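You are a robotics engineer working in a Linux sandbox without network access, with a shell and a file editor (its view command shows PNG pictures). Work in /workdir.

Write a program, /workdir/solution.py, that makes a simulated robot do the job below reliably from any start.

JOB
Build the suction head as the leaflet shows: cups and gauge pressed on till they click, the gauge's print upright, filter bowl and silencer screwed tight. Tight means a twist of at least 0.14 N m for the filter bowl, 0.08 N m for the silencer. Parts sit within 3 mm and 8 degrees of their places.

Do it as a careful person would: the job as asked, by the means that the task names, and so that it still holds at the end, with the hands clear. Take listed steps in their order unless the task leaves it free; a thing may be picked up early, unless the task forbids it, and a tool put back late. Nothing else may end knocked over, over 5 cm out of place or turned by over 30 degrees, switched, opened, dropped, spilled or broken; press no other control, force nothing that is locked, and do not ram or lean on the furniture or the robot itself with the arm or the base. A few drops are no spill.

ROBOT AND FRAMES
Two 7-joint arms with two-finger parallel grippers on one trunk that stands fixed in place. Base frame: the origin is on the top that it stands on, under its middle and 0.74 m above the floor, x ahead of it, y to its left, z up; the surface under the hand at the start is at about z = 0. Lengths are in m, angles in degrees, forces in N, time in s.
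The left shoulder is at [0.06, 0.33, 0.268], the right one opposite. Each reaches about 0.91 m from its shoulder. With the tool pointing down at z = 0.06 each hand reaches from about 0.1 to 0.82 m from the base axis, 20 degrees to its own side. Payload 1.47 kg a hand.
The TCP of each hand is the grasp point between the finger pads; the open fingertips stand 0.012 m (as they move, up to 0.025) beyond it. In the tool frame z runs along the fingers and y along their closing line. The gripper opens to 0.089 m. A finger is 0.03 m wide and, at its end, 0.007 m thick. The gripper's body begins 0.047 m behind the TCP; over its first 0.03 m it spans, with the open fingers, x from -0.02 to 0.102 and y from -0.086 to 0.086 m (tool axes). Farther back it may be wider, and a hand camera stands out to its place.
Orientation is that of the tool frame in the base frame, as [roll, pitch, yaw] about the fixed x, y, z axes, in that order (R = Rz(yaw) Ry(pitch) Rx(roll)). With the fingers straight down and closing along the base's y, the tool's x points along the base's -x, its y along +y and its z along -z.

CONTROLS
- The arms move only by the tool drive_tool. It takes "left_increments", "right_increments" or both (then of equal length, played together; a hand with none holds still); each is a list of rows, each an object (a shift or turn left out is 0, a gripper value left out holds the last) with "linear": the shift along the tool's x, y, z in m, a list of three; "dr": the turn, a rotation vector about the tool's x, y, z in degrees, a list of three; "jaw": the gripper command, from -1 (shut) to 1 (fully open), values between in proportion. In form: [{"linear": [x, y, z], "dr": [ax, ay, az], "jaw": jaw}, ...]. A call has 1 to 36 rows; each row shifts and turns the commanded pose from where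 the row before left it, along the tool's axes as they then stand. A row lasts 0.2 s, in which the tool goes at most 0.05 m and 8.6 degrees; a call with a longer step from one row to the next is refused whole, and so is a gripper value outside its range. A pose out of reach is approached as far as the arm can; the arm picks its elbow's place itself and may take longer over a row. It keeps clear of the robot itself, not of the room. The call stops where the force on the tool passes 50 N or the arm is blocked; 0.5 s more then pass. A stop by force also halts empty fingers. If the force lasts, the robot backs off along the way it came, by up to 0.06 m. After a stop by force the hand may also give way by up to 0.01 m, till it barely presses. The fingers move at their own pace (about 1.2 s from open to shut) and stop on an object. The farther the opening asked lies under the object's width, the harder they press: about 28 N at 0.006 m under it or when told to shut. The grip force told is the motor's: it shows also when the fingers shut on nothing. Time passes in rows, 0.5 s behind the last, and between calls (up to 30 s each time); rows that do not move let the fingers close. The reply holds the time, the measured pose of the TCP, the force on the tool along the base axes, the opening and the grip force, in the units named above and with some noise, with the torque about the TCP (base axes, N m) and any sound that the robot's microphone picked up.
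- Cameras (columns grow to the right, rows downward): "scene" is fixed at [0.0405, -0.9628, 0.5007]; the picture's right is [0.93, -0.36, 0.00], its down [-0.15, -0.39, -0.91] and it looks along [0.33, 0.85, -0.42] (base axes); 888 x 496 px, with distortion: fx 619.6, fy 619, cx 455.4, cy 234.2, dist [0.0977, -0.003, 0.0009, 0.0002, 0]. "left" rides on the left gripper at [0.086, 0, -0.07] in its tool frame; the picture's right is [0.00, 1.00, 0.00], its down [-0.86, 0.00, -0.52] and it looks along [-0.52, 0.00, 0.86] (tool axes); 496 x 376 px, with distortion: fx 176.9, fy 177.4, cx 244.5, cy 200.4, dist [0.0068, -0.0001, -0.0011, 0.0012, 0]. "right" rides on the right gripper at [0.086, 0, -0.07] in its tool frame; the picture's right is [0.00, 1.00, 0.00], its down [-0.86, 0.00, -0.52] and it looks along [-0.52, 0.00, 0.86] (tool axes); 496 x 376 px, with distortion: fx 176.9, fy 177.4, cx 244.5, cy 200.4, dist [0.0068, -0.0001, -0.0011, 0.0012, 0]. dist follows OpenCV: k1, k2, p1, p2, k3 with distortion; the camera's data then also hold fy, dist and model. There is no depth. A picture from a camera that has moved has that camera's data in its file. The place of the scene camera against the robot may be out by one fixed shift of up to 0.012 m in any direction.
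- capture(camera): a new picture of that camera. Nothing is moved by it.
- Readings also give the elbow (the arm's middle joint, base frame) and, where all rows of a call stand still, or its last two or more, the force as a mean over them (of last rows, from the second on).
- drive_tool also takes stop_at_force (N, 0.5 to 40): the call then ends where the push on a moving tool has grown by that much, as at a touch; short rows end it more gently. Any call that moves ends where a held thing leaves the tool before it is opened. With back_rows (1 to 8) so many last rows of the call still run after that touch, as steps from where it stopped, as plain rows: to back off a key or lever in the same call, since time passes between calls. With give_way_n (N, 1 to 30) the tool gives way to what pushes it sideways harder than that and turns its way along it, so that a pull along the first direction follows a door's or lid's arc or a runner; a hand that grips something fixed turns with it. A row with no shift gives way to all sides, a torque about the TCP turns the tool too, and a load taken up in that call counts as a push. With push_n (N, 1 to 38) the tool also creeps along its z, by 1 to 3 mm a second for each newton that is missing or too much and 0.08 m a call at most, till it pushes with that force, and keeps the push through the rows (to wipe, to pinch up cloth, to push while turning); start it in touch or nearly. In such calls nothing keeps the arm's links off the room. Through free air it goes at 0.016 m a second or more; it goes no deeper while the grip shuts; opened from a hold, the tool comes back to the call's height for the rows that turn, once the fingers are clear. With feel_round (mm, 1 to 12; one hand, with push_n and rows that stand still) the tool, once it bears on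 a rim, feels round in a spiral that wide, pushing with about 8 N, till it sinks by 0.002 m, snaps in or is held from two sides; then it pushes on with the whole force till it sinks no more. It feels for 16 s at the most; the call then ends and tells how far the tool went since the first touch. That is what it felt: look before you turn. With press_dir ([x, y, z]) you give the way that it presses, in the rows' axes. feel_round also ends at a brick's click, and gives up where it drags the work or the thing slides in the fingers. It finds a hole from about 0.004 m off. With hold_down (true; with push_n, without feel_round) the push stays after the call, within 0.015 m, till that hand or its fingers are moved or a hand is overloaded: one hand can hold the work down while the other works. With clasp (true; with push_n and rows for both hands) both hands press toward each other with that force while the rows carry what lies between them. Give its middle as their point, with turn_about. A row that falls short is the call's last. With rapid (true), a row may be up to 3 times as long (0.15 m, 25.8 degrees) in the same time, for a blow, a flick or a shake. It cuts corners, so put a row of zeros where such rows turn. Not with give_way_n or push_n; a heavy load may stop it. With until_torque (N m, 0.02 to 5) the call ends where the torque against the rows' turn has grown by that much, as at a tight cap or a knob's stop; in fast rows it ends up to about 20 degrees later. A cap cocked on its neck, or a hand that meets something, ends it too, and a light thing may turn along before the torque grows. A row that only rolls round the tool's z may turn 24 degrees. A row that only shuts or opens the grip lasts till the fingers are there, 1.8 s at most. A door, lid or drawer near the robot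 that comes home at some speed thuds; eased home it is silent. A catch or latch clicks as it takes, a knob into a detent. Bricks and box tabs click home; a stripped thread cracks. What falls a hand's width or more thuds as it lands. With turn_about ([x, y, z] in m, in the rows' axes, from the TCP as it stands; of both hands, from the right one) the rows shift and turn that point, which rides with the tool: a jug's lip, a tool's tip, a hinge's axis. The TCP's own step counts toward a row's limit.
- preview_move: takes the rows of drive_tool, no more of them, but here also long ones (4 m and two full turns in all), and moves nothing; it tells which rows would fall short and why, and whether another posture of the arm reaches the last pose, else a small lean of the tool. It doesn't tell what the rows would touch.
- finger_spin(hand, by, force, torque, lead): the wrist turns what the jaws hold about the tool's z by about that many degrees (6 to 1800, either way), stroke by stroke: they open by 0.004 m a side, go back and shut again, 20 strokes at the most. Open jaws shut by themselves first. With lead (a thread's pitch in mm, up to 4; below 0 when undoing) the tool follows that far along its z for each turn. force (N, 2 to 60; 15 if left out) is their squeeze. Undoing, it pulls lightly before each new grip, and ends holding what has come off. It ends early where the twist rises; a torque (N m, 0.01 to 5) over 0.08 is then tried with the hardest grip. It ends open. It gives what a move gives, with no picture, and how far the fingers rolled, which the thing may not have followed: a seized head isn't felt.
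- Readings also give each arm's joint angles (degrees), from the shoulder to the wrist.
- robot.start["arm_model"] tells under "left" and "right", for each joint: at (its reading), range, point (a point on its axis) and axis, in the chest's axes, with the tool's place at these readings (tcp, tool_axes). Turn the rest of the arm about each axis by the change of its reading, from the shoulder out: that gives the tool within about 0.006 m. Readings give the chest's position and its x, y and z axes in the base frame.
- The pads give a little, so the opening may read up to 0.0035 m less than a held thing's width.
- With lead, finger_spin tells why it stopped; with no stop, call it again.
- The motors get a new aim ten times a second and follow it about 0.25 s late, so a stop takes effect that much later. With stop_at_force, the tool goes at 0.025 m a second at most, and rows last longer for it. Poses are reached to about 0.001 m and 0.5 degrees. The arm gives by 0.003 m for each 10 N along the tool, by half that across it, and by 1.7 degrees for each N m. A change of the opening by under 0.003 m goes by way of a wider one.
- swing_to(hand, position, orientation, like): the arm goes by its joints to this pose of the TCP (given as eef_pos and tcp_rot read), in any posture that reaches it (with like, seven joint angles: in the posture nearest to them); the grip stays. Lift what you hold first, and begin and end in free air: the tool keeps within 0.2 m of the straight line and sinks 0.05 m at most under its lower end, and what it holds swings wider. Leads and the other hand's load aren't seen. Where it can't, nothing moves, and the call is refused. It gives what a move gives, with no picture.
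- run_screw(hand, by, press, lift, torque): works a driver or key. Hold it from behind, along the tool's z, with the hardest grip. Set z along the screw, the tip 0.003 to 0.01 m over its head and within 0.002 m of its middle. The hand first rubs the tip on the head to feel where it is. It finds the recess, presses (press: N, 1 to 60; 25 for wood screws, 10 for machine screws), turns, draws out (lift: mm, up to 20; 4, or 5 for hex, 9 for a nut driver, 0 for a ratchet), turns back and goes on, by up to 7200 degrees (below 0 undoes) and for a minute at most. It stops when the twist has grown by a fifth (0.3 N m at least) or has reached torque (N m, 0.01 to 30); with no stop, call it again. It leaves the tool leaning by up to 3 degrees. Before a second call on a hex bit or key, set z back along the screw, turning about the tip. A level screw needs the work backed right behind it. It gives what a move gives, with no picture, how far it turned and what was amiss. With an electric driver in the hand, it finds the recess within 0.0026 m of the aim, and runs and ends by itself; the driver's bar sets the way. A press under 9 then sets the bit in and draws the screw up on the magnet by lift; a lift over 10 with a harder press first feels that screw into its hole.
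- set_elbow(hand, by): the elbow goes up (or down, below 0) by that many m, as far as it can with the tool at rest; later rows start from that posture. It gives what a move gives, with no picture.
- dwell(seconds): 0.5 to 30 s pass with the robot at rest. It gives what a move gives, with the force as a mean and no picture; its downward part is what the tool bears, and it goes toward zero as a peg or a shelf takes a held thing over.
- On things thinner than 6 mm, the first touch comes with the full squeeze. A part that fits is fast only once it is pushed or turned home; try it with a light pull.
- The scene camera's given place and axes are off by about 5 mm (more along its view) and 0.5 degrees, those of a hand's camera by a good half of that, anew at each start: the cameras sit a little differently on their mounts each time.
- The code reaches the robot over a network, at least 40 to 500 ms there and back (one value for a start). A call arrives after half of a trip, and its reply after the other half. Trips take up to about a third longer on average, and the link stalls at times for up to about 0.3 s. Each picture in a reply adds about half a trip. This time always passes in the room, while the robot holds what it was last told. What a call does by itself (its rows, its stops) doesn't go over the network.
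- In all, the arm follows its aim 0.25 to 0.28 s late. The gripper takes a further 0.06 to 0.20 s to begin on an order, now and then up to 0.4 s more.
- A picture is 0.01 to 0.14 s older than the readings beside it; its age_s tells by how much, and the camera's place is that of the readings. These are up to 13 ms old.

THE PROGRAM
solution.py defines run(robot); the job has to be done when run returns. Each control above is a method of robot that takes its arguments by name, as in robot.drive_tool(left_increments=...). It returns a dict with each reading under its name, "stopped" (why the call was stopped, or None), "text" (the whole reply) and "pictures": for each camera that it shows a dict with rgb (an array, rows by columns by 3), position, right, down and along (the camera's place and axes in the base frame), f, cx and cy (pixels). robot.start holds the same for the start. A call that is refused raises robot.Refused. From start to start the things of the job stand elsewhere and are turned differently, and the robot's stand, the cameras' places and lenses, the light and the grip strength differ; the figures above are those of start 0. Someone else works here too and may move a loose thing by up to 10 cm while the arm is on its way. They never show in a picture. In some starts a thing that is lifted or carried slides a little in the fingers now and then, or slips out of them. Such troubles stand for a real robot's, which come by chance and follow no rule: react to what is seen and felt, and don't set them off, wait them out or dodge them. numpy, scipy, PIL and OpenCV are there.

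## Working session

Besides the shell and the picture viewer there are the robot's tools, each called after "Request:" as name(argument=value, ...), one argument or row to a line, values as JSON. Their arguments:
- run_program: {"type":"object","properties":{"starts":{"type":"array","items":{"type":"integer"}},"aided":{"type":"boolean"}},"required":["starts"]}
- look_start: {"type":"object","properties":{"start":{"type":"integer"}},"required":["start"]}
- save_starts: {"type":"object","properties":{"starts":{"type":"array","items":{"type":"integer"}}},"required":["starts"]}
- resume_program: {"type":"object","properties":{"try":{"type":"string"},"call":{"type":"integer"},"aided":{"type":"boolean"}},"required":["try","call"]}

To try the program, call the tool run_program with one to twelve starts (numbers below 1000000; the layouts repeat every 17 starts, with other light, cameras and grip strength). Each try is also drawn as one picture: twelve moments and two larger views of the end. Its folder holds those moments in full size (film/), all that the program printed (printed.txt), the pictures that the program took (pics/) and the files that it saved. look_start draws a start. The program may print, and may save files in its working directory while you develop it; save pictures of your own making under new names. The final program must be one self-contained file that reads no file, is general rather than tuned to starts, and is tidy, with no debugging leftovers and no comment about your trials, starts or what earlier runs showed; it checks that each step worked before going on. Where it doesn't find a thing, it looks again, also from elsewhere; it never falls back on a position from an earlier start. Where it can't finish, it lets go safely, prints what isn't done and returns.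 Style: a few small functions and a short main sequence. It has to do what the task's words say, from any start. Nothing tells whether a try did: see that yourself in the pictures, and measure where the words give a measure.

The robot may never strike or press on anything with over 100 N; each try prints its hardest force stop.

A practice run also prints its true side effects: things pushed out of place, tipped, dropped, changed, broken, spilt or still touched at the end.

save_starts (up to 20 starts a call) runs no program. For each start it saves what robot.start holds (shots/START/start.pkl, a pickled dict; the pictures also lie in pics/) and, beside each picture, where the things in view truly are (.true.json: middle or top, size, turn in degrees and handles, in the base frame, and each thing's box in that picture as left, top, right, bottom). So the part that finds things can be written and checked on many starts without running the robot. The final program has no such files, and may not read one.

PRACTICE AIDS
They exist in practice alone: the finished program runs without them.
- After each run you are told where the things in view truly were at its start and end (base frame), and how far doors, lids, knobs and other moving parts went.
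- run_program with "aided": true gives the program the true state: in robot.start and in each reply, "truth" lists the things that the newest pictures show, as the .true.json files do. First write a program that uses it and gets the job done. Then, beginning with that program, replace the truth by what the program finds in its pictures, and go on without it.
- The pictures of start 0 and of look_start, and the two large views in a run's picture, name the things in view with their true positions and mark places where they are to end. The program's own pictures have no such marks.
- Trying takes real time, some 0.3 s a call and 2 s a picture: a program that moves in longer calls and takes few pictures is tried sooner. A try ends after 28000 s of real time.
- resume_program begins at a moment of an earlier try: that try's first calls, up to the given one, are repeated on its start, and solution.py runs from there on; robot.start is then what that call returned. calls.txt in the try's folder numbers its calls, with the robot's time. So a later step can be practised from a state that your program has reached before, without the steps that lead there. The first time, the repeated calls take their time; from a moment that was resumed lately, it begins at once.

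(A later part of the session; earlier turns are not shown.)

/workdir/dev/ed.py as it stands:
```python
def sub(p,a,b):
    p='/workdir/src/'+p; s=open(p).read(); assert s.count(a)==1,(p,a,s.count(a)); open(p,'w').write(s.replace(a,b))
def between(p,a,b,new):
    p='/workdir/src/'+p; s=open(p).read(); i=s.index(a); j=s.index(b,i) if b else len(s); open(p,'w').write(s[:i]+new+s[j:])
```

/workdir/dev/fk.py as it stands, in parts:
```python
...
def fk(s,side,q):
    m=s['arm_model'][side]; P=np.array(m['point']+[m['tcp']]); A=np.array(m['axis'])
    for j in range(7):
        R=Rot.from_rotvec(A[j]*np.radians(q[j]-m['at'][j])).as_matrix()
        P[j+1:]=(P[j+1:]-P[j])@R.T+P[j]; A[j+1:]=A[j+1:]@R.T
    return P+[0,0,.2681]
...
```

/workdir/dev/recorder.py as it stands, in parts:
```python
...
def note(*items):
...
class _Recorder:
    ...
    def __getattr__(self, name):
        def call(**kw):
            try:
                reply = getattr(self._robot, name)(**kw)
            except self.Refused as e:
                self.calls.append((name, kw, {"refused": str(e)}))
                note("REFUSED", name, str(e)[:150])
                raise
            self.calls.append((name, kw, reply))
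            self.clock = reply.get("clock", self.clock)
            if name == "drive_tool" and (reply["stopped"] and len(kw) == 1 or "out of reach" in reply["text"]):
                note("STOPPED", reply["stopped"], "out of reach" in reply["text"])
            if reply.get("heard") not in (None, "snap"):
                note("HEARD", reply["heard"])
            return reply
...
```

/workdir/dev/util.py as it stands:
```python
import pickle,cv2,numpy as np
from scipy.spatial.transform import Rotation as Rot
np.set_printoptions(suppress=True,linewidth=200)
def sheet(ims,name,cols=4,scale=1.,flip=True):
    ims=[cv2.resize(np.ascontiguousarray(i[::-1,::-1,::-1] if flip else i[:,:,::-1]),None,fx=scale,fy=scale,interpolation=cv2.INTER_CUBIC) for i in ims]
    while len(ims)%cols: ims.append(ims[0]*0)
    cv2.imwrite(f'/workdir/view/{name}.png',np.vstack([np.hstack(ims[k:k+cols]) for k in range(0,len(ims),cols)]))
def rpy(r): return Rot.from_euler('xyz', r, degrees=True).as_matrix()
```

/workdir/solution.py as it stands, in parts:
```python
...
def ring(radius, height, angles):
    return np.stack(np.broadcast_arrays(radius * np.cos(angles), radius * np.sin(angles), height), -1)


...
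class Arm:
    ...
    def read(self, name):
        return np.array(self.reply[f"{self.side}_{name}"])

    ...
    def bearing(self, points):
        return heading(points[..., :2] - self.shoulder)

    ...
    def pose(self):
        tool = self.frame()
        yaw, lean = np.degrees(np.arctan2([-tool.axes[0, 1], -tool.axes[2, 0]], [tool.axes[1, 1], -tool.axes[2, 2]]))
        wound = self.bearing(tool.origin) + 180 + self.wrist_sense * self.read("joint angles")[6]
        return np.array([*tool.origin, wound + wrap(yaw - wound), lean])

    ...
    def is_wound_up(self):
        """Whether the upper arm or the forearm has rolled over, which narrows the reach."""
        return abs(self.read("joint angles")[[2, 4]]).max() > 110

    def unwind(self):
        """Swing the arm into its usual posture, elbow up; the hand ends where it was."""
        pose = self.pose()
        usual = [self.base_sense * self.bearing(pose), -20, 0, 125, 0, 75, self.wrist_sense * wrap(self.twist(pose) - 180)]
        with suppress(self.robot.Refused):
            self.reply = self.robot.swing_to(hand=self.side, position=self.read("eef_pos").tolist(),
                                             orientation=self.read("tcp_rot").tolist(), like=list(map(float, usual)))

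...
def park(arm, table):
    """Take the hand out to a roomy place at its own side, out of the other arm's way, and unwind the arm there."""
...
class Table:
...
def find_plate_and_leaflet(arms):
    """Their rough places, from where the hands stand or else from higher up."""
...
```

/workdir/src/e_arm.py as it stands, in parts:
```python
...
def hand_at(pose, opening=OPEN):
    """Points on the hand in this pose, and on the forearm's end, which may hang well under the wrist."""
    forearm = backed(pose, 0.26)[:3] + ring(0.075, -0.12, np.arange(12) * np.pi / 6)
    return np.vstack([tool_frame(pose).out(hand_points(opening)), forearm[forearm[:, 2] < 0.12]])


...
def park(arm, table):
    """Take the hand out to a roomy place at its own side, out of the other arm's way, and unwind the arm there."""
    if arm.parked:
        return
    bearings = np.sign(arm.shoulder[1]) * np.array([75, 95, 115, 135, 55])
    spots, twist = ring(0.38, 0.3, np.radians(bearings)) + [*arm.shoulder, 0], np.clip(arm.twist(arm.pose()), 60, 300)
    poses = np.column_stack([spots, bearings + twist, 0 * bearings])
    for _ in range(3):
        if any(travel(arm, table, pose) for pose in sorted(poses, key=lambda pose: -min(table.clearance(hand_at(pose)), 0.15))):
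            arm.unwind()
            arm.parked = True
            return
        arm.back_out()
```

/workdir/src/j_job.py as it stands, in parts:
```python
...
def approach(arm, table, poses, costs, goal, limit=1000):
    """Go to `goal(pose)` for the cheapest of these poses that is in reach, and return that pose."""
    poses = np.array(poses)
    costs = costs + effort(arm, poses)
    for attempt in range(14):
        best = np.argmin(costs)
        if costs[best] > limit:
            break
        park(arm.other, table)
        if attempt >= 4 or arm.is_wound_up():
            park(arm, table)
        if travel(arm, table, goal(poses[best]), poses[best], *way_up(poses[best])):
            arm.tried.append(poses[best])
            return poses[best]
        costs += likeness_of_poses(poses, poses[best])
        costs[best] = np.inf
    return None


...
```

```bash
cd /workdir; cat src/[a-z]_*.py dev/recorder.py > solution.py; cat >> solution.py <<'E'


def _run(robot):
    arms = left, right = Arm(robot, "left"), Arm(robot, "right")
    left.other, right.other = right, left
    table = Table(*find_plate_and_leaflet(arms), arms)
    park(left, table); park(right, table)
    for arm in arms:
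        print(arm.side, "parked", arm.parked, arm.pose().round(2), arm.read("joint angles"))
        s = arm.base_sense
        b = s * arm.bearing(arm.pose())
        for like in ([b + 60, 30, -90, 120, -150, -70, 150], [b + 170, 30, -150, 120, 20, 90, 0], [b - 60, 30, 60, 120, 150, -70, -100]):
            try:
                arm.reply = robot.swing_to(hand=arm.side, position=arm.read("eef_pos").tolist(), orientation=arm.read("tcp_rot").tolist(), like=[float(np.clip(x, -174, 174)) for x in like])
            except robot.Refused as e:
                print("  refused", e)
                continue
            t = arm.reply["clock"]
            print("  wound", arm.read("joint angles").tolist(), arm.is_wound_up(), arm.pose().round(2))
            arm.unwind()
            print("  after", arm.read("joint angles").tolist(), round(arm.reply["clock"] - t, 1), arm.reply["stopped"], arm.pose().round(2))
E
python -c "import solution"; cat dev/fk.py
```

```text
from util import *
import sys
def fk(s,side,q):
    m=s['arm_model'][side]; P=np.array(m['point']+[m['tcp']]); A=np.array(m['axis'])
    for j in range(7):
        R=Rot.from_rotvec(A[j]*np.radians(q[j]-m['at'][j])).as_matrix()
        P[j+1:]=(P[j+1:]-P[j])@R.T+P[j]; A[j+1:]=A[j+1:]@R.T
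    return P+[0,0,.2681]
if __name__=='__main__':
    s,calls=pickle.load(open(f'/workdir/runs/{sys.argv[1]}/log.pkl','rb'))
    print(s['arm_model']['left']['range'])
    for i in map(int,sys.argv[2:]):
        n,kw,r=calls[i-1]; side='left' if 'left_increments' in kw else 'right'
        print(i,np.round(fk(s,side,r[side+'_joint angles']),3).tolist(),r[side+'_elbow'])
```

Request:
run_program(
  starts=[4],
  aided=true,
)

```text
start 4: the program ran to its end; ended at 54 s after 21 calls; force stops 0; side effects: none; picture: runs/017_start4/film.png
truly, at the start (base frame, m): long spacer sleeve middle [0.07, 0.207, 0.019], turned 159.0 degrees; long spacer sleeve middle [0.183, 0.065, 0.019], turned 179.0 degrees; short spacer sleeve middle [0.163, 0.186, 0.012], turned -50.0 degrees; short spacer sleeve middle [0.058, 0.123, 0.012], turned -109.0 degrees; long spacer sleeve middle [0.288, 0.269, 0.019], turned 97.0 degrees; long spacer sleeve middle [0.427, 0.057, 0.019], turned -120.0 degrees; filter element middle [0.282, -0.188, 0.017], turned -128.0 degrees; large suction cup middle [0.732, -0.246, 0.015], turned 52.0 degrees; large suction cup middle [0.431, -0.337, 0.015], turned -112.0 degrees; large suction cup middle [0.45, -0.435, 0.015], turned 179.0 degrees; large suction cup middle [0.652, -0.408, 0.015], turned -17.0 degrees; small suction cup middle [0.5, -0.277, 0.015], turned 49.0 degrees; small suction cup middle [0.648, -0.163, 0.015], turned -32.0 degrees; filter bowl middle [0.214, 0.123, 0.026], turned 72.0 degrees; silencer middle [0.445, -0.025, 0.023], turned 26.0 degrees; vacuum gauge middle [0.558, -0.137, 0.015], turned -27.0 degrees
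truly, at the end (base frame, m): long spacer sleeve middle [0.07, 0.207, 0.019], turned 159.0 degrees; long spacer sleeve middle [0.183, 0.065, 0.019], turned 179.0 degrees; short spacer sleeve middle [0.163, 0.186, 0.012], turned -50.0 degrees; short spacer sleeve middle [0.058, 0.123, 0.012], turned -109.0 degrees; long spacer sleeve middle [0.288, 0.269, 0.019], turned 97.0 degrees; long spacer sleeve middle [0.427, 0.057, 0.019], turned -120.0 degrees; filter element middle [0.282, -0.188, 0.017], turned -128.0 degrees; large suction cup middle [0.732, -0.246, 0.015], turned 52.0 degrees; large suction cup middle [0.431, -0.337, 0.015], turned -112.0 degrees; large suction cup middle [0.45, -0.435, 0.015], turned 179.0 degrees; large suction cup middle [0.652, -0.408, 0.015], turned -17.0 degrees; small suction cup middle [0.5, -0.277, 0.015], turned 49.0 degrees; small suction cup middle [0.648, -0.163, 0.015], turned -32.0 degrees; filter bowl middle [0.214, 0.123, 0.026], turned 72.0 degrees; silencer middle [0.445, -0.025, 0.023], turned 26.0 degrees; vacuum gauge middle [0.558, -0.137, 0.015], turned -27.0 degrees
left parked True [ -0.21   0.6    0.3  195.1   -0.2 ] [-129.3  -19.6   -4.8  125.    -1.4   74.5 -118.4]
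  wound [-90.4, 15.6, -55.6, 93.3, -166.7, -78.2, 47.3] True [ -0.21   0.6    0.3  195.1   -0.2 ]
  after [-128.9, -19.7, -5.0, 125.0, -1.7, 74.5, -118.0] 6.8 None [-2.100e-01  6.000e-01  3.000e-01  1.952e+02  1.000e-01]
  wound [-46.1, -58.0, -56.7, 120.9, -45.7, 97.2, -77.1] False [ -0.21   0.6    0.3  195.4   -0.  ]
  after [-129.5, -19.5, -4.5, 124.9, -1.5, 74.6, -118.0] 2.4 None [ -0.21   0.6    0.3  195.3   -0.  ]
  wound [-126.2, -19.7, -7.4, 124.9, -2.6, 74.6, -117.2] False [ -0.21   0.6    0.3  195.3   -0.  ]
  after [-128.9, -19.6, -5.1, 124.9, -1.8, 74.5, -117.9] 0.8 None [ -0.21   0.6    0.3  195.3   -0.  ]
right parked True [  0.16  -0.7    0.3  -15.    -0.2 ] [-73.6 -19.1  -1.1 124.3  -0.6  74.9 120.5]
  wound [-58.2, -19.8, -14.2, 124.2, -5.2, 75.2, 124.7] False [  0.16  -0.7    0.3  -15.    -0.3 ]
  after [-73.7, -19.2, -1.0, 124.3, -0.6, 75.0, 120.5] 1.1 None [  0.16  -0.7    0.3  -15.    -0.2 ]
  wound [53.1, 27.4, -137.6, 123.4, 18.2, 78.4, 103.3] True [  0.16  -0.7    0.3  -15.2   -0.3 ]
  after [-73.4, -18.9, -1.4, 123.9, -0.5, 75.3, 120.7] 3.5 None [  0.16  -0.7    0.3  -15.3   -0.2 ]
  wound [-118.6, 16.1, 55.1, 92.3, 166.5, -78.8, -46.8] True [  0.16  -0.7    0.3  -15.1   -0.2 ]
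  after [-74.2, -18.9, -0.9, 123.9, -0.2, 75.3, 120.3] 5.3 None [  0.16  -0.7    0.3  -15.2   -0.1 ]
```

```bash
cd /workdir/dev; python - <<'E'
from fk import *
s,calls=pickle.load(open('/workdir/runs/017_start4/log.pkl','rb'))
prev=s
for n,kw,r in calls:
    if n=='swing_to':
        side=kw['hand']; a,b=np.array(prev[side+'_joint angles']),np.array(r[side+'_joint angles'])
        P=np.array([fk(s,side,a+(b-a)*t) for t in np.linspace(0,1,21)])
        d=P[:,-1]-P[0,-1]
        print(side,np.round(b-a),'tcp dev xy',np.hypot(*d[:,:2].T).max().round(3),'z',d[:,2].min().round(3),d[:,2].max().round(3),'lowest link',P[:,2:,2].min().round(3))
    if 'left_joint angles' in r: prev=r
E
```

```text
left [-88.  44.  51.   5.  48. -28. -44.] tcp dev xy 0.044 z -0.001 0.083 lowest link 0.298
right [ 3.  0. -3.  0. -1. -0.  1.] tcp dev xy 0.001 z 0.0 0.0 lowest link 0.3
left [  39.   35.  -51.  -32. -165. -153.  166.] tcp dev xy 0.256 z -0.007 0.174 lowest link 0.292
left [ -38.  -35.   51.   32.  165.  153. -165.] tcp dev xy 0.256 z -0.007 0.174 lowest link 0.292
left [ 83. -38. -52.  -4. -44.  23.  41.] tcp dev xy 0.034 z -0.0 0.072 lowest link 0.299
left [-83.  38.  52.   4.  44. -23. -41.] tcp dev xy 0.035 z -0.0 0.073 lowest link 0.298
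left [ 3. -0. -3.  0. -1.  0.  1.] tcp dev xy 0.001 z 0.0 0.001 lowest link 0.298
left [-3.  0.  2.  0.  1. -0. -1.] tcp dev xy 0.0 z 0.0 0.0 lowest link 0.299
right [ 15.  -1. -13.   0.  -5.   0.   4.] tcp dev xy 0.001 z -0.0 0.001 lowest link 0.301
right [-16.   1.  13.   0.   5.  -0.  -4.] tcp dev xy 0.001 z 0.0 0.001 lowest link 0.301
right [ 127.   47. -137.   -1.   19.    3.  -17.] tcp dev xy 0.017 z -0.134 0.0 lowest link 0.166
right [-126.  -46.  136.    0.  -19.   -3.   17.] tcp dev xy 0.017 z -0.133 0.001 lowest link 0.167
right [ -45.   35.   56.  -32.  167. -154. -168.] tcp dev xy 0.258 z -0.007 0.178 lowest link 0.294
right [  44.  -35.  -56.   32. -167.  154.  167.] tcp dev xy 0.258 z -0.007 0.178 lowest link 0.294
```

View /workdir/runs/017_start4/film.png

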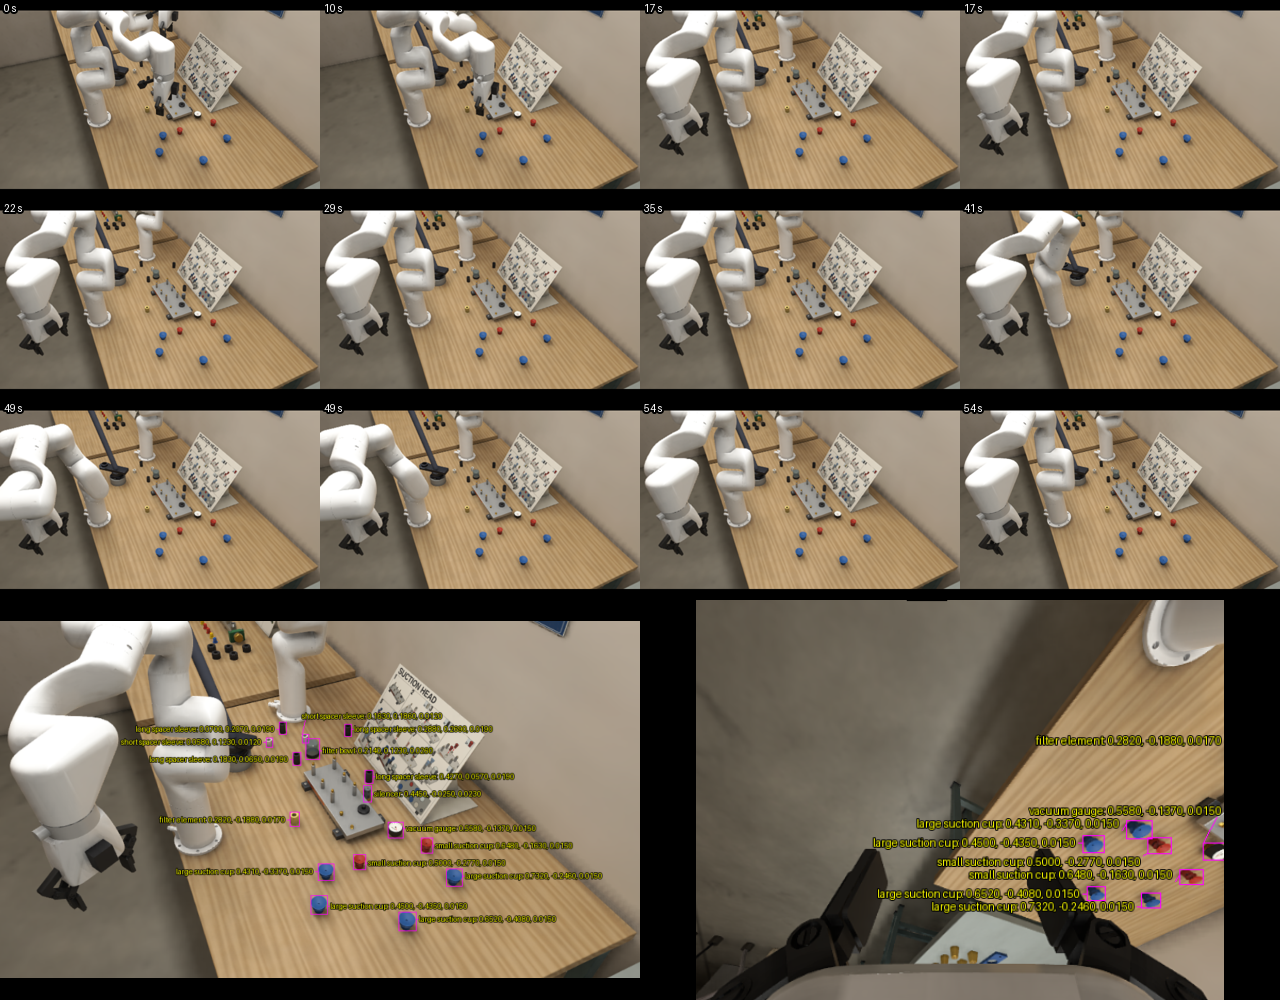

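```bash
cd /workdir/dev && python - <<'E'
from ed import *
sub('j_job.py','''        if attempt >= 4 or arm.is_wound_up():
''','''        if attempt >= 8 or arm.is_wound_up() and not arm.held:
''')
sub('e_arm.py','ring(0.38, 0.3, np.radians(bearings))','ring(0.38, 0.35, np.radians(bearings))')
sub('e_arm.py','hand_at(pose)), 0.15))','hand_at(pose)), 0.2))')
sub('recorder.py'.join(['../dev/','']),'''            if reply.get("heard") not in''','''            if name == "swing_to" and (reply["stopped"] or abs(np.subtract(kw["like"], reply[kw["hand"] + "_joint angles"])).max() > 30):
                note("STOPPED swing", reply["stopped"], reply[kw["hand"] + "_joint angles"])
            if reply.get("heard") not in''')
E
cd /workdir; cat src/[a-z]_*.py dev/probe.py dev/recorder.py > solution.py; python -c "import solution"
```

```text
(no output)
```

Request:
run_program(
  starts=[2,4,6,13,7,14,12,8],
  aided=true,
)

```text
start 2: the program ran to its end; ended at 1061 s after 522 calls; force stops 0; side effects: none; picture: runs/018_start2/film.png
truly, at the start (base frame, m): long spacer sleeve middle [0.391, -0.082, 0.019], turned -94.0 degrees; long spacer sleeve middle [0.483, -0.022, 0.019], turned 153.0 degrees; short spacer sleeve middle [0.276, -0.046, 0.012], turned 51.0 degrees; short spacer sleeve middle [0.158, -0.018, 0.012], turned 9.0 degrees; long spacer sleeve middle [0.348, 0.045, 0.019], turned -10.0 degrees; long spacer sleeve middle [0.417, -0.01, 0.019], turned -43.0 degrees; large suction cup middle [0.154, -0.521, 0.015], turned 134.0 degrees; large suction cup middle [0.481, -0.638, 0.015], turned -153.0 degrees; large suction cup middle [0.228, -0.569, 0.015], turned 40.0 degrees; large suction cup middle [0.507, -0.395, 0.015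], turned -29.0 degrees; small suction cup middle [0.28, -0.319, 0.015], turned -96.0 degrees; small suction cup middle [0.442, -0.754, 0.015], turned 112.0 degrees; filter bowl middle [0.457, -0.259, 0.026], turned 160.0 degrees; silencer middle [0.407, -0.448, 0.023], turned -116.0 degrees; vacuum gauge middle [0.208, -0.28, 0.015], turned 153.0 degrees; leaflet middle [0.664, -0.223, 0.133], turned -91.0 degrees
truly, at the end (base frame, m): long spacer sleeve middle [0.405, -0.149, 0.053], turned -117.0 degrees; long spacer sleeve middle [0.335, -0.282, 0.053], turned 81.0 degrees; short spacer sleeve middle [0.405, -0.215, 0.046], turned 46.0 degrees; short spacer sleeve middle [0.335, -0.215, 0.046], turned 174.0 degrees; long spacer sleeve middle [0.335, -0.148, 0.053], turned -62.0 degrees; long spacer sleeve middle [0.405, -0.282, 0.053], turned -42.0 degrees; filter element middle [0.398, -0.352, 0.061], turned -50.0 degrees; large suction cup middle [0.405, -0.148, 0.087], turned 149.0 degrees; large suction cup middle [0.335, -0.282, 0.087], turned -76.0 degrees; large suction cup middle [0.335, -0.148, 0.087], turned -156.0 degrees; large suction cup middle [0.405, -0.282, 0.087], turned -28.0 degrees; small suction cup middle [0.405, -0.215, 0.073], turned -66.0 degrees; small suction cup middle [0.335, -0.215, 0.073], turned -87.0 degrees; filter bowl middle [0.398, -0.352, 0.061], turned -81.0 degrees; silencer middle [0.338, -0.398, 0.057], turned 15.0 degrees; vacuum gauge middle [0.335, -0.34, 0.049], turned -89.0 degrees
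The suction head is built.

start 4: the program ran to its end; ended at 373 s after 248 calls; force stops 0; side effects: none; picture: runs/018_start4/film.png
truly, at the start (base frame, m): long spacer sleeve middle [0.07, 0.207, 0.019], turned 159.0 degrees; long spacer sleeve middle [0.183, 0.065, 0.019], turned 179.0 degrees; short spacer sleeve middle [0.163, 0.186, 0.012], turned -50.0 degrees; short spacer sleeve middle [0.058, 0.123, 0.012], turned -109.0 degrees; long spacer sleeve middle [0.288, 0.269, 0.019], turned 97.0 degrees; long spacer sleeve middle [0.427, 0.057, 0.019], turned -120.0 degrees; filter element middle [0.282, -0.188, 0.017], turned -128.0 degrees; large suction cup middle [0.732, -0.246, 0.015], turned 52.0 degrees; large suction cup middle [0.431, -0.337, 0.015], turned -112.0 degrees; large suction cup middle [0.45, -0.435, 0.015], turned 179.0 degrees; large suction cup middle [0.652, -0.408, 0.015], turned -17.0 degrees; small suction cup middle [0.5, -0.277, 0.015], turned 49.0 degrees; small suction cup middle [0.648, -0.163, 0.015], turned -32.0 degrees; filter bowl middle [0.214, 0.123, 0.026], turned 72.0 degrees; silencer middle [0.445, -0.025, 0.023], turned 26.0 degrees; vacuum gauge middle [0.558, -0.137, 0.015], turned -27.0 degrees
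truly, at the end (base frame, m): long spacer sleeve middle [0.415, -0.054, 0.053], turned 78.0 degrees; long spacer sleeve middle [0.32, 0.041, 0.053], turned 177.0 degrees; short spacer sleeve middle [0.319, -0.056, 0.046], turned -87.0 degrees; short spacer sleeve middle [0.368, -0.007, 0.046], turned -28.0 degrees; long spacer sleeve middle [0.366, -0.104, 0.053], turned 79.0 degrees; long spacer sleeve middle [0.271, -0.01, 0.053], turned -124.0 degrees; filter element middle [0.282, -0.188, 0.017], turned -128.0 degrees; large suction cup middle [0.732, -0.246, 0.015], turned 52.0 degrees; large suction cup middle [0.431, -0.337, 0.015], turned -112.0 degrees; large suction cup middle [0.45, -0.435, 0.015], turned 179.0 degrees; large suction cup middle [0.652, -0.408, 0.015], turned -17.0 degrees; small suction cup middle [0.666, -0.376, 0.013], turned -66.0 degrees; small suction cup middle [0.648, -0.163, 0.015], turned -32.0 degrees; filter bowl middle [0.217, 0.123, 0.026], turned 72.0 degrees; silencer middle [0.445, -0.025, 0.023], turned 26.0 degrees; vacuum gauge middle [0.558, -0.137, 0.015], turned -27.0 degrees
Stopped: no hand can get at the part. Not mounted: small cup, small cup, large cup, large cup, large cup, large cup, filter element, filter bowl, silencer, gauge

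start 6: the program ran to its end; ended at 1266 s after 592 calls; force stops 0; side effects: none; picture: runs/018_start6/film.png
truly, at the start (base frame, m): long spacer sleeve middle [0.416, 0.025, 0.019], turned 172.0 degrees; long spacer sleeve middle [0.307, 0.113, 0.019], turned -110.0 degrees; short spacer sleeve middle [0.325, 0.164, 0.012], turned 79.0 degrees; short spacer sleeve middle [0.124, -0.102, 0.012], turned 10.0 degrees; long spacer sleeve middle [0.394, 0.099, 0.019], turned 95.0 degrees; long spacer sleeve middle [0.378, 0.303, 0.019], turned 107.0 degrees; filter element middle [0.411, 0.163, 0.017], turned -36.0 degrees; large suction cup middle [0.524, -0.306, 0.015], turned 178.0 degrees; large suction cup middle [0.274, -0.261, 0.015], turned -153.0 degrees; large suction cup middle [0.185, -0.107, 0.015], turned -14.0 degrees; large suction cup middle [0.041, -0.207, 0.015], turned 2.0 degrees; small suction cup middle [0.229, -0.515, 0.015], turned -2.0 degrees; small suction cup middle [0.084, -0.031, 0.015], turned 162.0 degrees; filter bowl middle [0.115, 0.117, 0.026], turned -77.0 degrees; silencer middle [0.37, -0.062, 0.023], turned 30.0 degrees; vacuum gauge middle [0.328, -0.384, 0.015], turned 123.0 degrees
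truly, at the end (base frame, m): long spacer sleeve middle [0.305, 0.052, 0.053], turned -161.0 degrees; long spacer sleeve middle [0.235, 0.053, 0.053], turned -91.0 degrees; short spacer sleeve middle [0.235, -0.015, 0.046], turned 107.0 degrees; short spacer sleeve middle [0.305, -0.015, 0.046], turned -103.0 degrees; long spacer sleeve middle [0.305, -0.082, 0.053], turned 72.0 degrees; long spacer sleeve middle [0.235, -0.081, 0.053], turned 103.0 degrees; filter element middle [0.298, -0.152, 0.061], turned -8.0 degrees; large suction cup middle [0.235, 0.052, 0.087], turned -120.0 degrees; large suction cup middle [0.235, -0.082, 0.087], turned 35.0 degrees; large suction cup middle [0.305, 0.052, 0.087], turned -2.0 degrees; large suction cup middle [0.305, -0.082, 0.088], turned -3.0 degrees; small suction cup middle [0.235, -0.015, 0.073], turned 47.0 degrees; small suction cup middle [0.305, -0.015, 0.073], turned 104.0 degrees; filter bowl middle [0.298, -0.152, 0.061], turned 12.0 degrees; silencer middle [0.238, -0.198, 0.057], turned -144.0 degrees; vacuum gauge middle [0.235, -0.14, 0.049], turned -89.0 degrees
The suction head is built.

start 13: the program ran to its end; ended at 594 s after 360 calls; force stops 0; side effects: sh cup2 is still touched; picture: runs/018_start13/film.png
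truly, at the start (base frame, m): long spacer sleeve middle [0.321, 0.526, 0.019], turned 43.0 degrees; long spacer sleeve middle [0.347, 0.265, 0.019], turned -81.0 degrees; short spacer sleeve middle [0.41, 0.39, 0.012], turned -167.0 degrees; short spacer sleeve middle [0.213, 0.404, 0.012], turned 146.0 degrees; long spacer sleeve middle [0.224, 0.139, 0.019], turned -14.0 degrees; filter element middle [0.418, 0.044, 0.017], turned -56.0 degrees; large suction cup middle [0.299, -0.231, 0.015], turned 70.0 degrees; large suction cup middle [0.356, -0.1, 0.015], turned -147.0 degrees; large suction cup middle [0.053, -0.085, 0.015], turned -170.0 degrees; large suction cup middle [0.465, -0.284, 0.015], turned -8.0 degrees; small suction cup middle [0.191, 0.078, 0.015], turned -103.0 degrees; small suction cup middle [0.432, -0.38, 0.015], turned 92.0 degrees; filter bowl middle [0.281, 0.376, 0.026], turned -13.0 degrees; silencer middle [0.277, -0.132, 0.023], turned 1.0 degrees; vacuum gauge middle [0.402, -0.219, 0.015], turned -15.0 degrees; leaflet middle [0.566, 0.071, 0.133], turned -92.0 degrees
truly, at the end (base frame, m): long spacer sleeve middle [0.355, 0.068, 0.053], turned -113.0 degrees; long spacer sleeve middle [0.284, 0.202, 0.053], turned -63.0 degrees; short spacer sleeve middle [0.355, 0.135, 0.046], turned 87.0 degrees; short spacer sleeve middle [0.284, 0.135, 0.046], turned 96.0 degrees; long spacer sleeve middle [0.285, 0.068, 0.053], turned -132.0 degrees; long spacer sleeve middle [0.355, 0.202, 0.053], turned -118.0 degrees; filter element middle [0.418, 0.044, 0.017], turned -56.0 degrees; large suction cup middle [0.299, -0.231, 0.015], turned 70.0 degrees; large suction cup middle [0.356, -0.1, 0.015], turned -147.0 degrees;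 large suction cup middle [0.053, -0.085, 0.015], turned -170.0 degrees; large suction cup middle [0.465, -0.284, 0.015], turned -8.0 degrees; small suction cup middle [0.17, 0.698, 0.329], turned -170.0 degrees; small suction cup middle [0.432, -0.38, 0.015], turned 92.0 degrees; filter bowl middle [0.281, 0.376, 0.026], turned -13.0 degrees; silencer middle [0.277, -0.132, 0.023], turned 1.0 degrees; vacuum gauge middle [0.402, -0.219, 0.015], turned -15.0 degrees
Stopped: there is no place to set the part down. Not mounted: small cup, small cup, large cup, large cup, large cup, large cup, filter element, filter bowl, silencer, gauge

start 7: the program ran to its end; ended at 1403 s after 802 calls; force stops 0; side effects: none; picture: runs/018_start7/film.png
truly, at the start (base frame, m): long spacer sleeve middle [0.442, -0.008, 0.019], turned 147.0 degrees; long spacer sleeve middle [0.292, -0.238, 0.019], turned 177.0 degrees; short spacer sleeve middle [0.442, -0.169, 0.012], turned -39.0 degrees; short spacer sleeve middle [0.589, 0.19, 0.012], turned 152.0 degrees; long spacer sleeve middle [0.442, 0.212, 0.019], turned -36.0 degrees; long spacer sleeve middle [0.334, 0.143, 0.019], turned -95.0 degrees; filter element middle [0.513, -0.155, 0.017], turned -15.0 degrees; large suction cup middle [0.182, -0.295, 0.015], turned -94.0 degrees; large suction cup middle [0.468, -0.528, 0.015], turned -157.0 degrees; large suction cup middle [0.337, -0.515, 0.015], turned 170.0 degrees; large suction cup middle [0.484, -0.357, 0.015], turned 15.0 degrees; small suction cup middle [0.185, -0.128, 0.015], turned -134.0 degrees; small suction cup middle [0.157, -0.587, 0.015], turned 140.0 degrees; filter bowl middle [0.138, 0.221, 0.026], turned 14.0 degrees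; silencer middle [0.406, -0.489, 0.023], turned -20.0 degrees; vacuum gauge middle [0.38, -0.59, 0.015], turned 0.0 degrees
truly, at the end (base frame, m): 
The suction head is built.

start 14: the program ran to its end; ended at 1174 s after 649 calls; force stops 0; side effects: none; picture: runs/018_start14/film.png
truly, at the start (base frame, m): long spacer sleeve middle [0.196, 0.345, 0.019], turned 116.0 degrees; long spacer sleeve middle [0.346, 0.256, 0.019], turned 45.0 degrees; short spacer sleeve middle [0.327, 0.352, 0.012], turned -115.0 degrees; short spacer sleeve middle [0.472, 0.087, 0.012], turned 38.0 degrees; long spacer sleeve middle [0.372, 0.33, 0.019], turned -11.0 degrees; long spacer sleeve middle [0.499, 0.269, 0.019], turned -66.0 degrees; filter element middle [0.286, 0.26, 0.017], turned 33.0 degrees; large suction cup middle [0.256, 0.095, 0.015], turned -18.0 degrees; large suction cup middle [0.231, -0.35, 0.015], turned -146.0 degrees; large suction cup middle [0.48, -0.126, 0.015], turned 33.0 degrees; small suction cup middle [0.388, -0.246, 0.015], turned -118.0 degrees; filter bowl middle [0.43, 0.206, 0.026], turned -1.0 degrees; vacuum gauge middle [0.449, -0.193, 0.015], turned 67.0 degrees; leaflet middle [0.663, 0.016, 0.133], turned -90.0 degrees
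truly, at the end (base frame, m): long spacer sleeve middle [0.405, 0.152, 0.053], turned 108.0 degrees; long spacer sleeve middle [0.335, 0.153, 0.053], turned 12.0 degrees; short spacer sleeve middle [0.335, 0.085, 0.046], turned -177.0 degrees; short spacer sleeve middle [0.405, 0.086, 0.046], turned 83.0 degrees; long spacer sleeve middle [0.405, 0.019, 0.053], turned -41.0 degrees; long spacer sleeve middle [0.335, 0.018, 0.053], turned -76.0 degrees; filter element middle [0.398, -0.051, 0.061], turned -42.0 degrees; large suction cup middle [0.405, 0.152, 0.087], turned 19.0 degrees; large suction cup middle [0.335, 0.152, 0.087], turned 53.0 degrees; large suction cup middle [0.335, 0.018, 0.087], turned -159.0 degrees; large suction cup middle [0.405, 0.018, 0.087], turned 52.0 degrees; small suction cup middle [0.405, 0.085, 0.073], turned -141.0 degrees; small suction cup middle [0.335, 0.085, 0.073], turned -55.0 degrees; filter bowl middle [0.398, -0.052, 0.061], turned 130.0 degrees; silencer middle [0.338, -0.098, 0.057], turned -111.0 degrees; vacuum gauge middle [0.335, -0.04, 0.049], turned -90.0 degrees
The suction head is built.

start 12: the program ran to its end; ended at 932 s after 514 calls; force stops 0; side effects: none; picture: runs/018_start12/film.png
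truly, at the start (base frame, m): long spacer sleeve middle [0.248, 0.066, 0.019], turned -39.0 degrees; long spacer sleeve middle [0.291, -0.079, 0.019], turned -90.0 degrees; short spacer sleeve middle [0.496, 0.24, 0.012], turned -67.0 degrees; short spacer sleeve middle [0.545, 0.247, 0.012], turned 105.0 degrees; long spacer sleeve middle [0.356, 0.222, 0.019], turned -153.0 degrees; long spacer sleeve middle [0.376, 0.173, 0.019], turned -163.0 degrees; filter element middle [0.486, 0.074, 0.017], turned -167.0 degrees; large suction cup middle [0.347, -0.403, 0.015], turned -173.0 degrees; large suction cup middle [0.21, -0.123, 0.015], turned -115.0 degrees; large suction cup middle [0.429, -0.318, 0.015], turned -170.0 degrees; small suction cup middle [0.476, -0.16, 0.015], turned 15.0 degrees; small suction cup middle [0.164, -0.27, 0.015], turned -79.0 degrees; filter bowl middle [0.256, 0.332, 0.026], turned -60.0 degrees; silencer middle [0.213, -0.434, 0.023], turned 109.0 degrees; vacuum gauge middle [0.34, -0.305, 0.015], turned -159.0 degrees; leaflet middle [0.656, -0.008, 0.133], turned -89.0 degrees
truly, at the end (base frame, m): long spacer sleeve middle [0.335, 0.053, 0.053], turned -19.0 degrees; long spacer sleeve middle [0.335, -0.082, 0.053], turned -57.0 degrees; short spacer sleeve middle [0.335, -0.014, 0.046], turned -150.0 degrees; short spacer sleeve middle [0.405, -0.015, 0.046], turned 40.0 degrees; long spacer sleeve middle [0.405, 0.052, 0.053], turned 162.0 degrees; long spacer sleeve middle [0.405, -0.081, 0.053], turned 158.0 degrees; filter element middle [0.398, -0.151, 0.061], turned -160.0 degrees; large suction cup middle [0.335, -0.082, 0.087], turned -117.0 degrees; large suction cup middle [0.405, -0.082, 0.087], turned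 89.0 degrees; large suction cup middle [0.405, 0.052, 0.087], turned -38.0 degrees; large suction cup middle [0.335, 0.052, 0.087], turned -87.0 degrees; small suction cup middle [0.335, -0.015, 0.073], turned -18.0 degrees; small suction cup middle [0.405, -0.015, 0.073], turned -44.0 degrees; filter bowl middle [0.398, -0.152, 0.061], turned 27.0 degrees; silencer middle [0.338, -0.198, 0.057], turned -84.0 degrees; vacuum gauge middle [0.335, -0.14, 0.049], turned -90.0 degrees
The suction head is built.

start 8: the program ran to its end; ended at 1137 s after 524 calls; force stops 0; side effects: none; picture: runs/018_start8/film.png
truly, at the start (base frame, m): long spacer sleeve middle [0.409, 0.037, 0.019], turned 48.0 degrees; long spacer sleeve middle [0.44, 0.17, 0.019], turned -58.0 degrees; short spacer sleeve middle [0.331, 0.362, 0.012], turned -83.0 degrees; short spacer sleeve middle [0.401, 0.275, 0.012], turned -123.0 degrees; long spacer sleeve middle [0.145, 0.072, 0.019], turned 64.0 degrees; long spacer sleeve middle [0.04, 0.217, 0.019], turned 105.0 degrees; filter element middle [0.221, 0.038, 0.017], turned -92.0 degrees; large suction cup middle [0.233, -0.017, 0.015], turned -55.0 degrees; large suction cup middle [0.279, -0.254, 0.015], turned -121.0 degrees; large suction cup middle [0.387, -0.213, 0.015], turned 73.0 degrees; large suction cup middle [0.072, -0.123, 0.015], turned -14.0 degrees; small suction cup middle [0.557, -0.217, 0.015], turned -17.0 degrees; small suction cup middle [0.313, -0.315, 0.015], turned -8.0 degrees; filter bowl middle [0.181, 0.249, 0.026], turned 64.0 degrees; silencer middle [0.38, -0.366, 0.023], turned -107.0 degrees; vacuum gauge middle [0.4, -0.295, 0.015], turned 41.0 degrees
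truly, at the end (base frame, m): long spacer sleeve middle [0.285, -0.031, 0.053], turned 46.0 degrees; long spacer sleeve middle [0.355, -0.032, 0.053], turned -88.0 degrees; short spacer sleeve middle [0.355, 0.036, 0.046], turned -148.0 degrees; short spacer sleeve middle [0.285, 0.036, 0.046], turned -132.0 degrees; long spacer sleeve middle [0.354, 0.102, 0.053], turned 113.0 degrees; long spacer sleeve middle [0.285, 0.103, 0.053], turned 89.0 degrees; large suction cup middle [0.285, 0.102, 0.087], turned -78.0 degrees; large suction cup middle [0.355, -0.032, 0.087], turned 128.0 degrees; large suction cup middle [0.355, 0.102, 0.087], turned 15.0 degrees; small suction cup middle [0.285, 0.035, 0.073], turned 58.0 degrees; round die middle [0.095, -0.975, 0.017], turned -81.0 degrees
The suction head is built.
```

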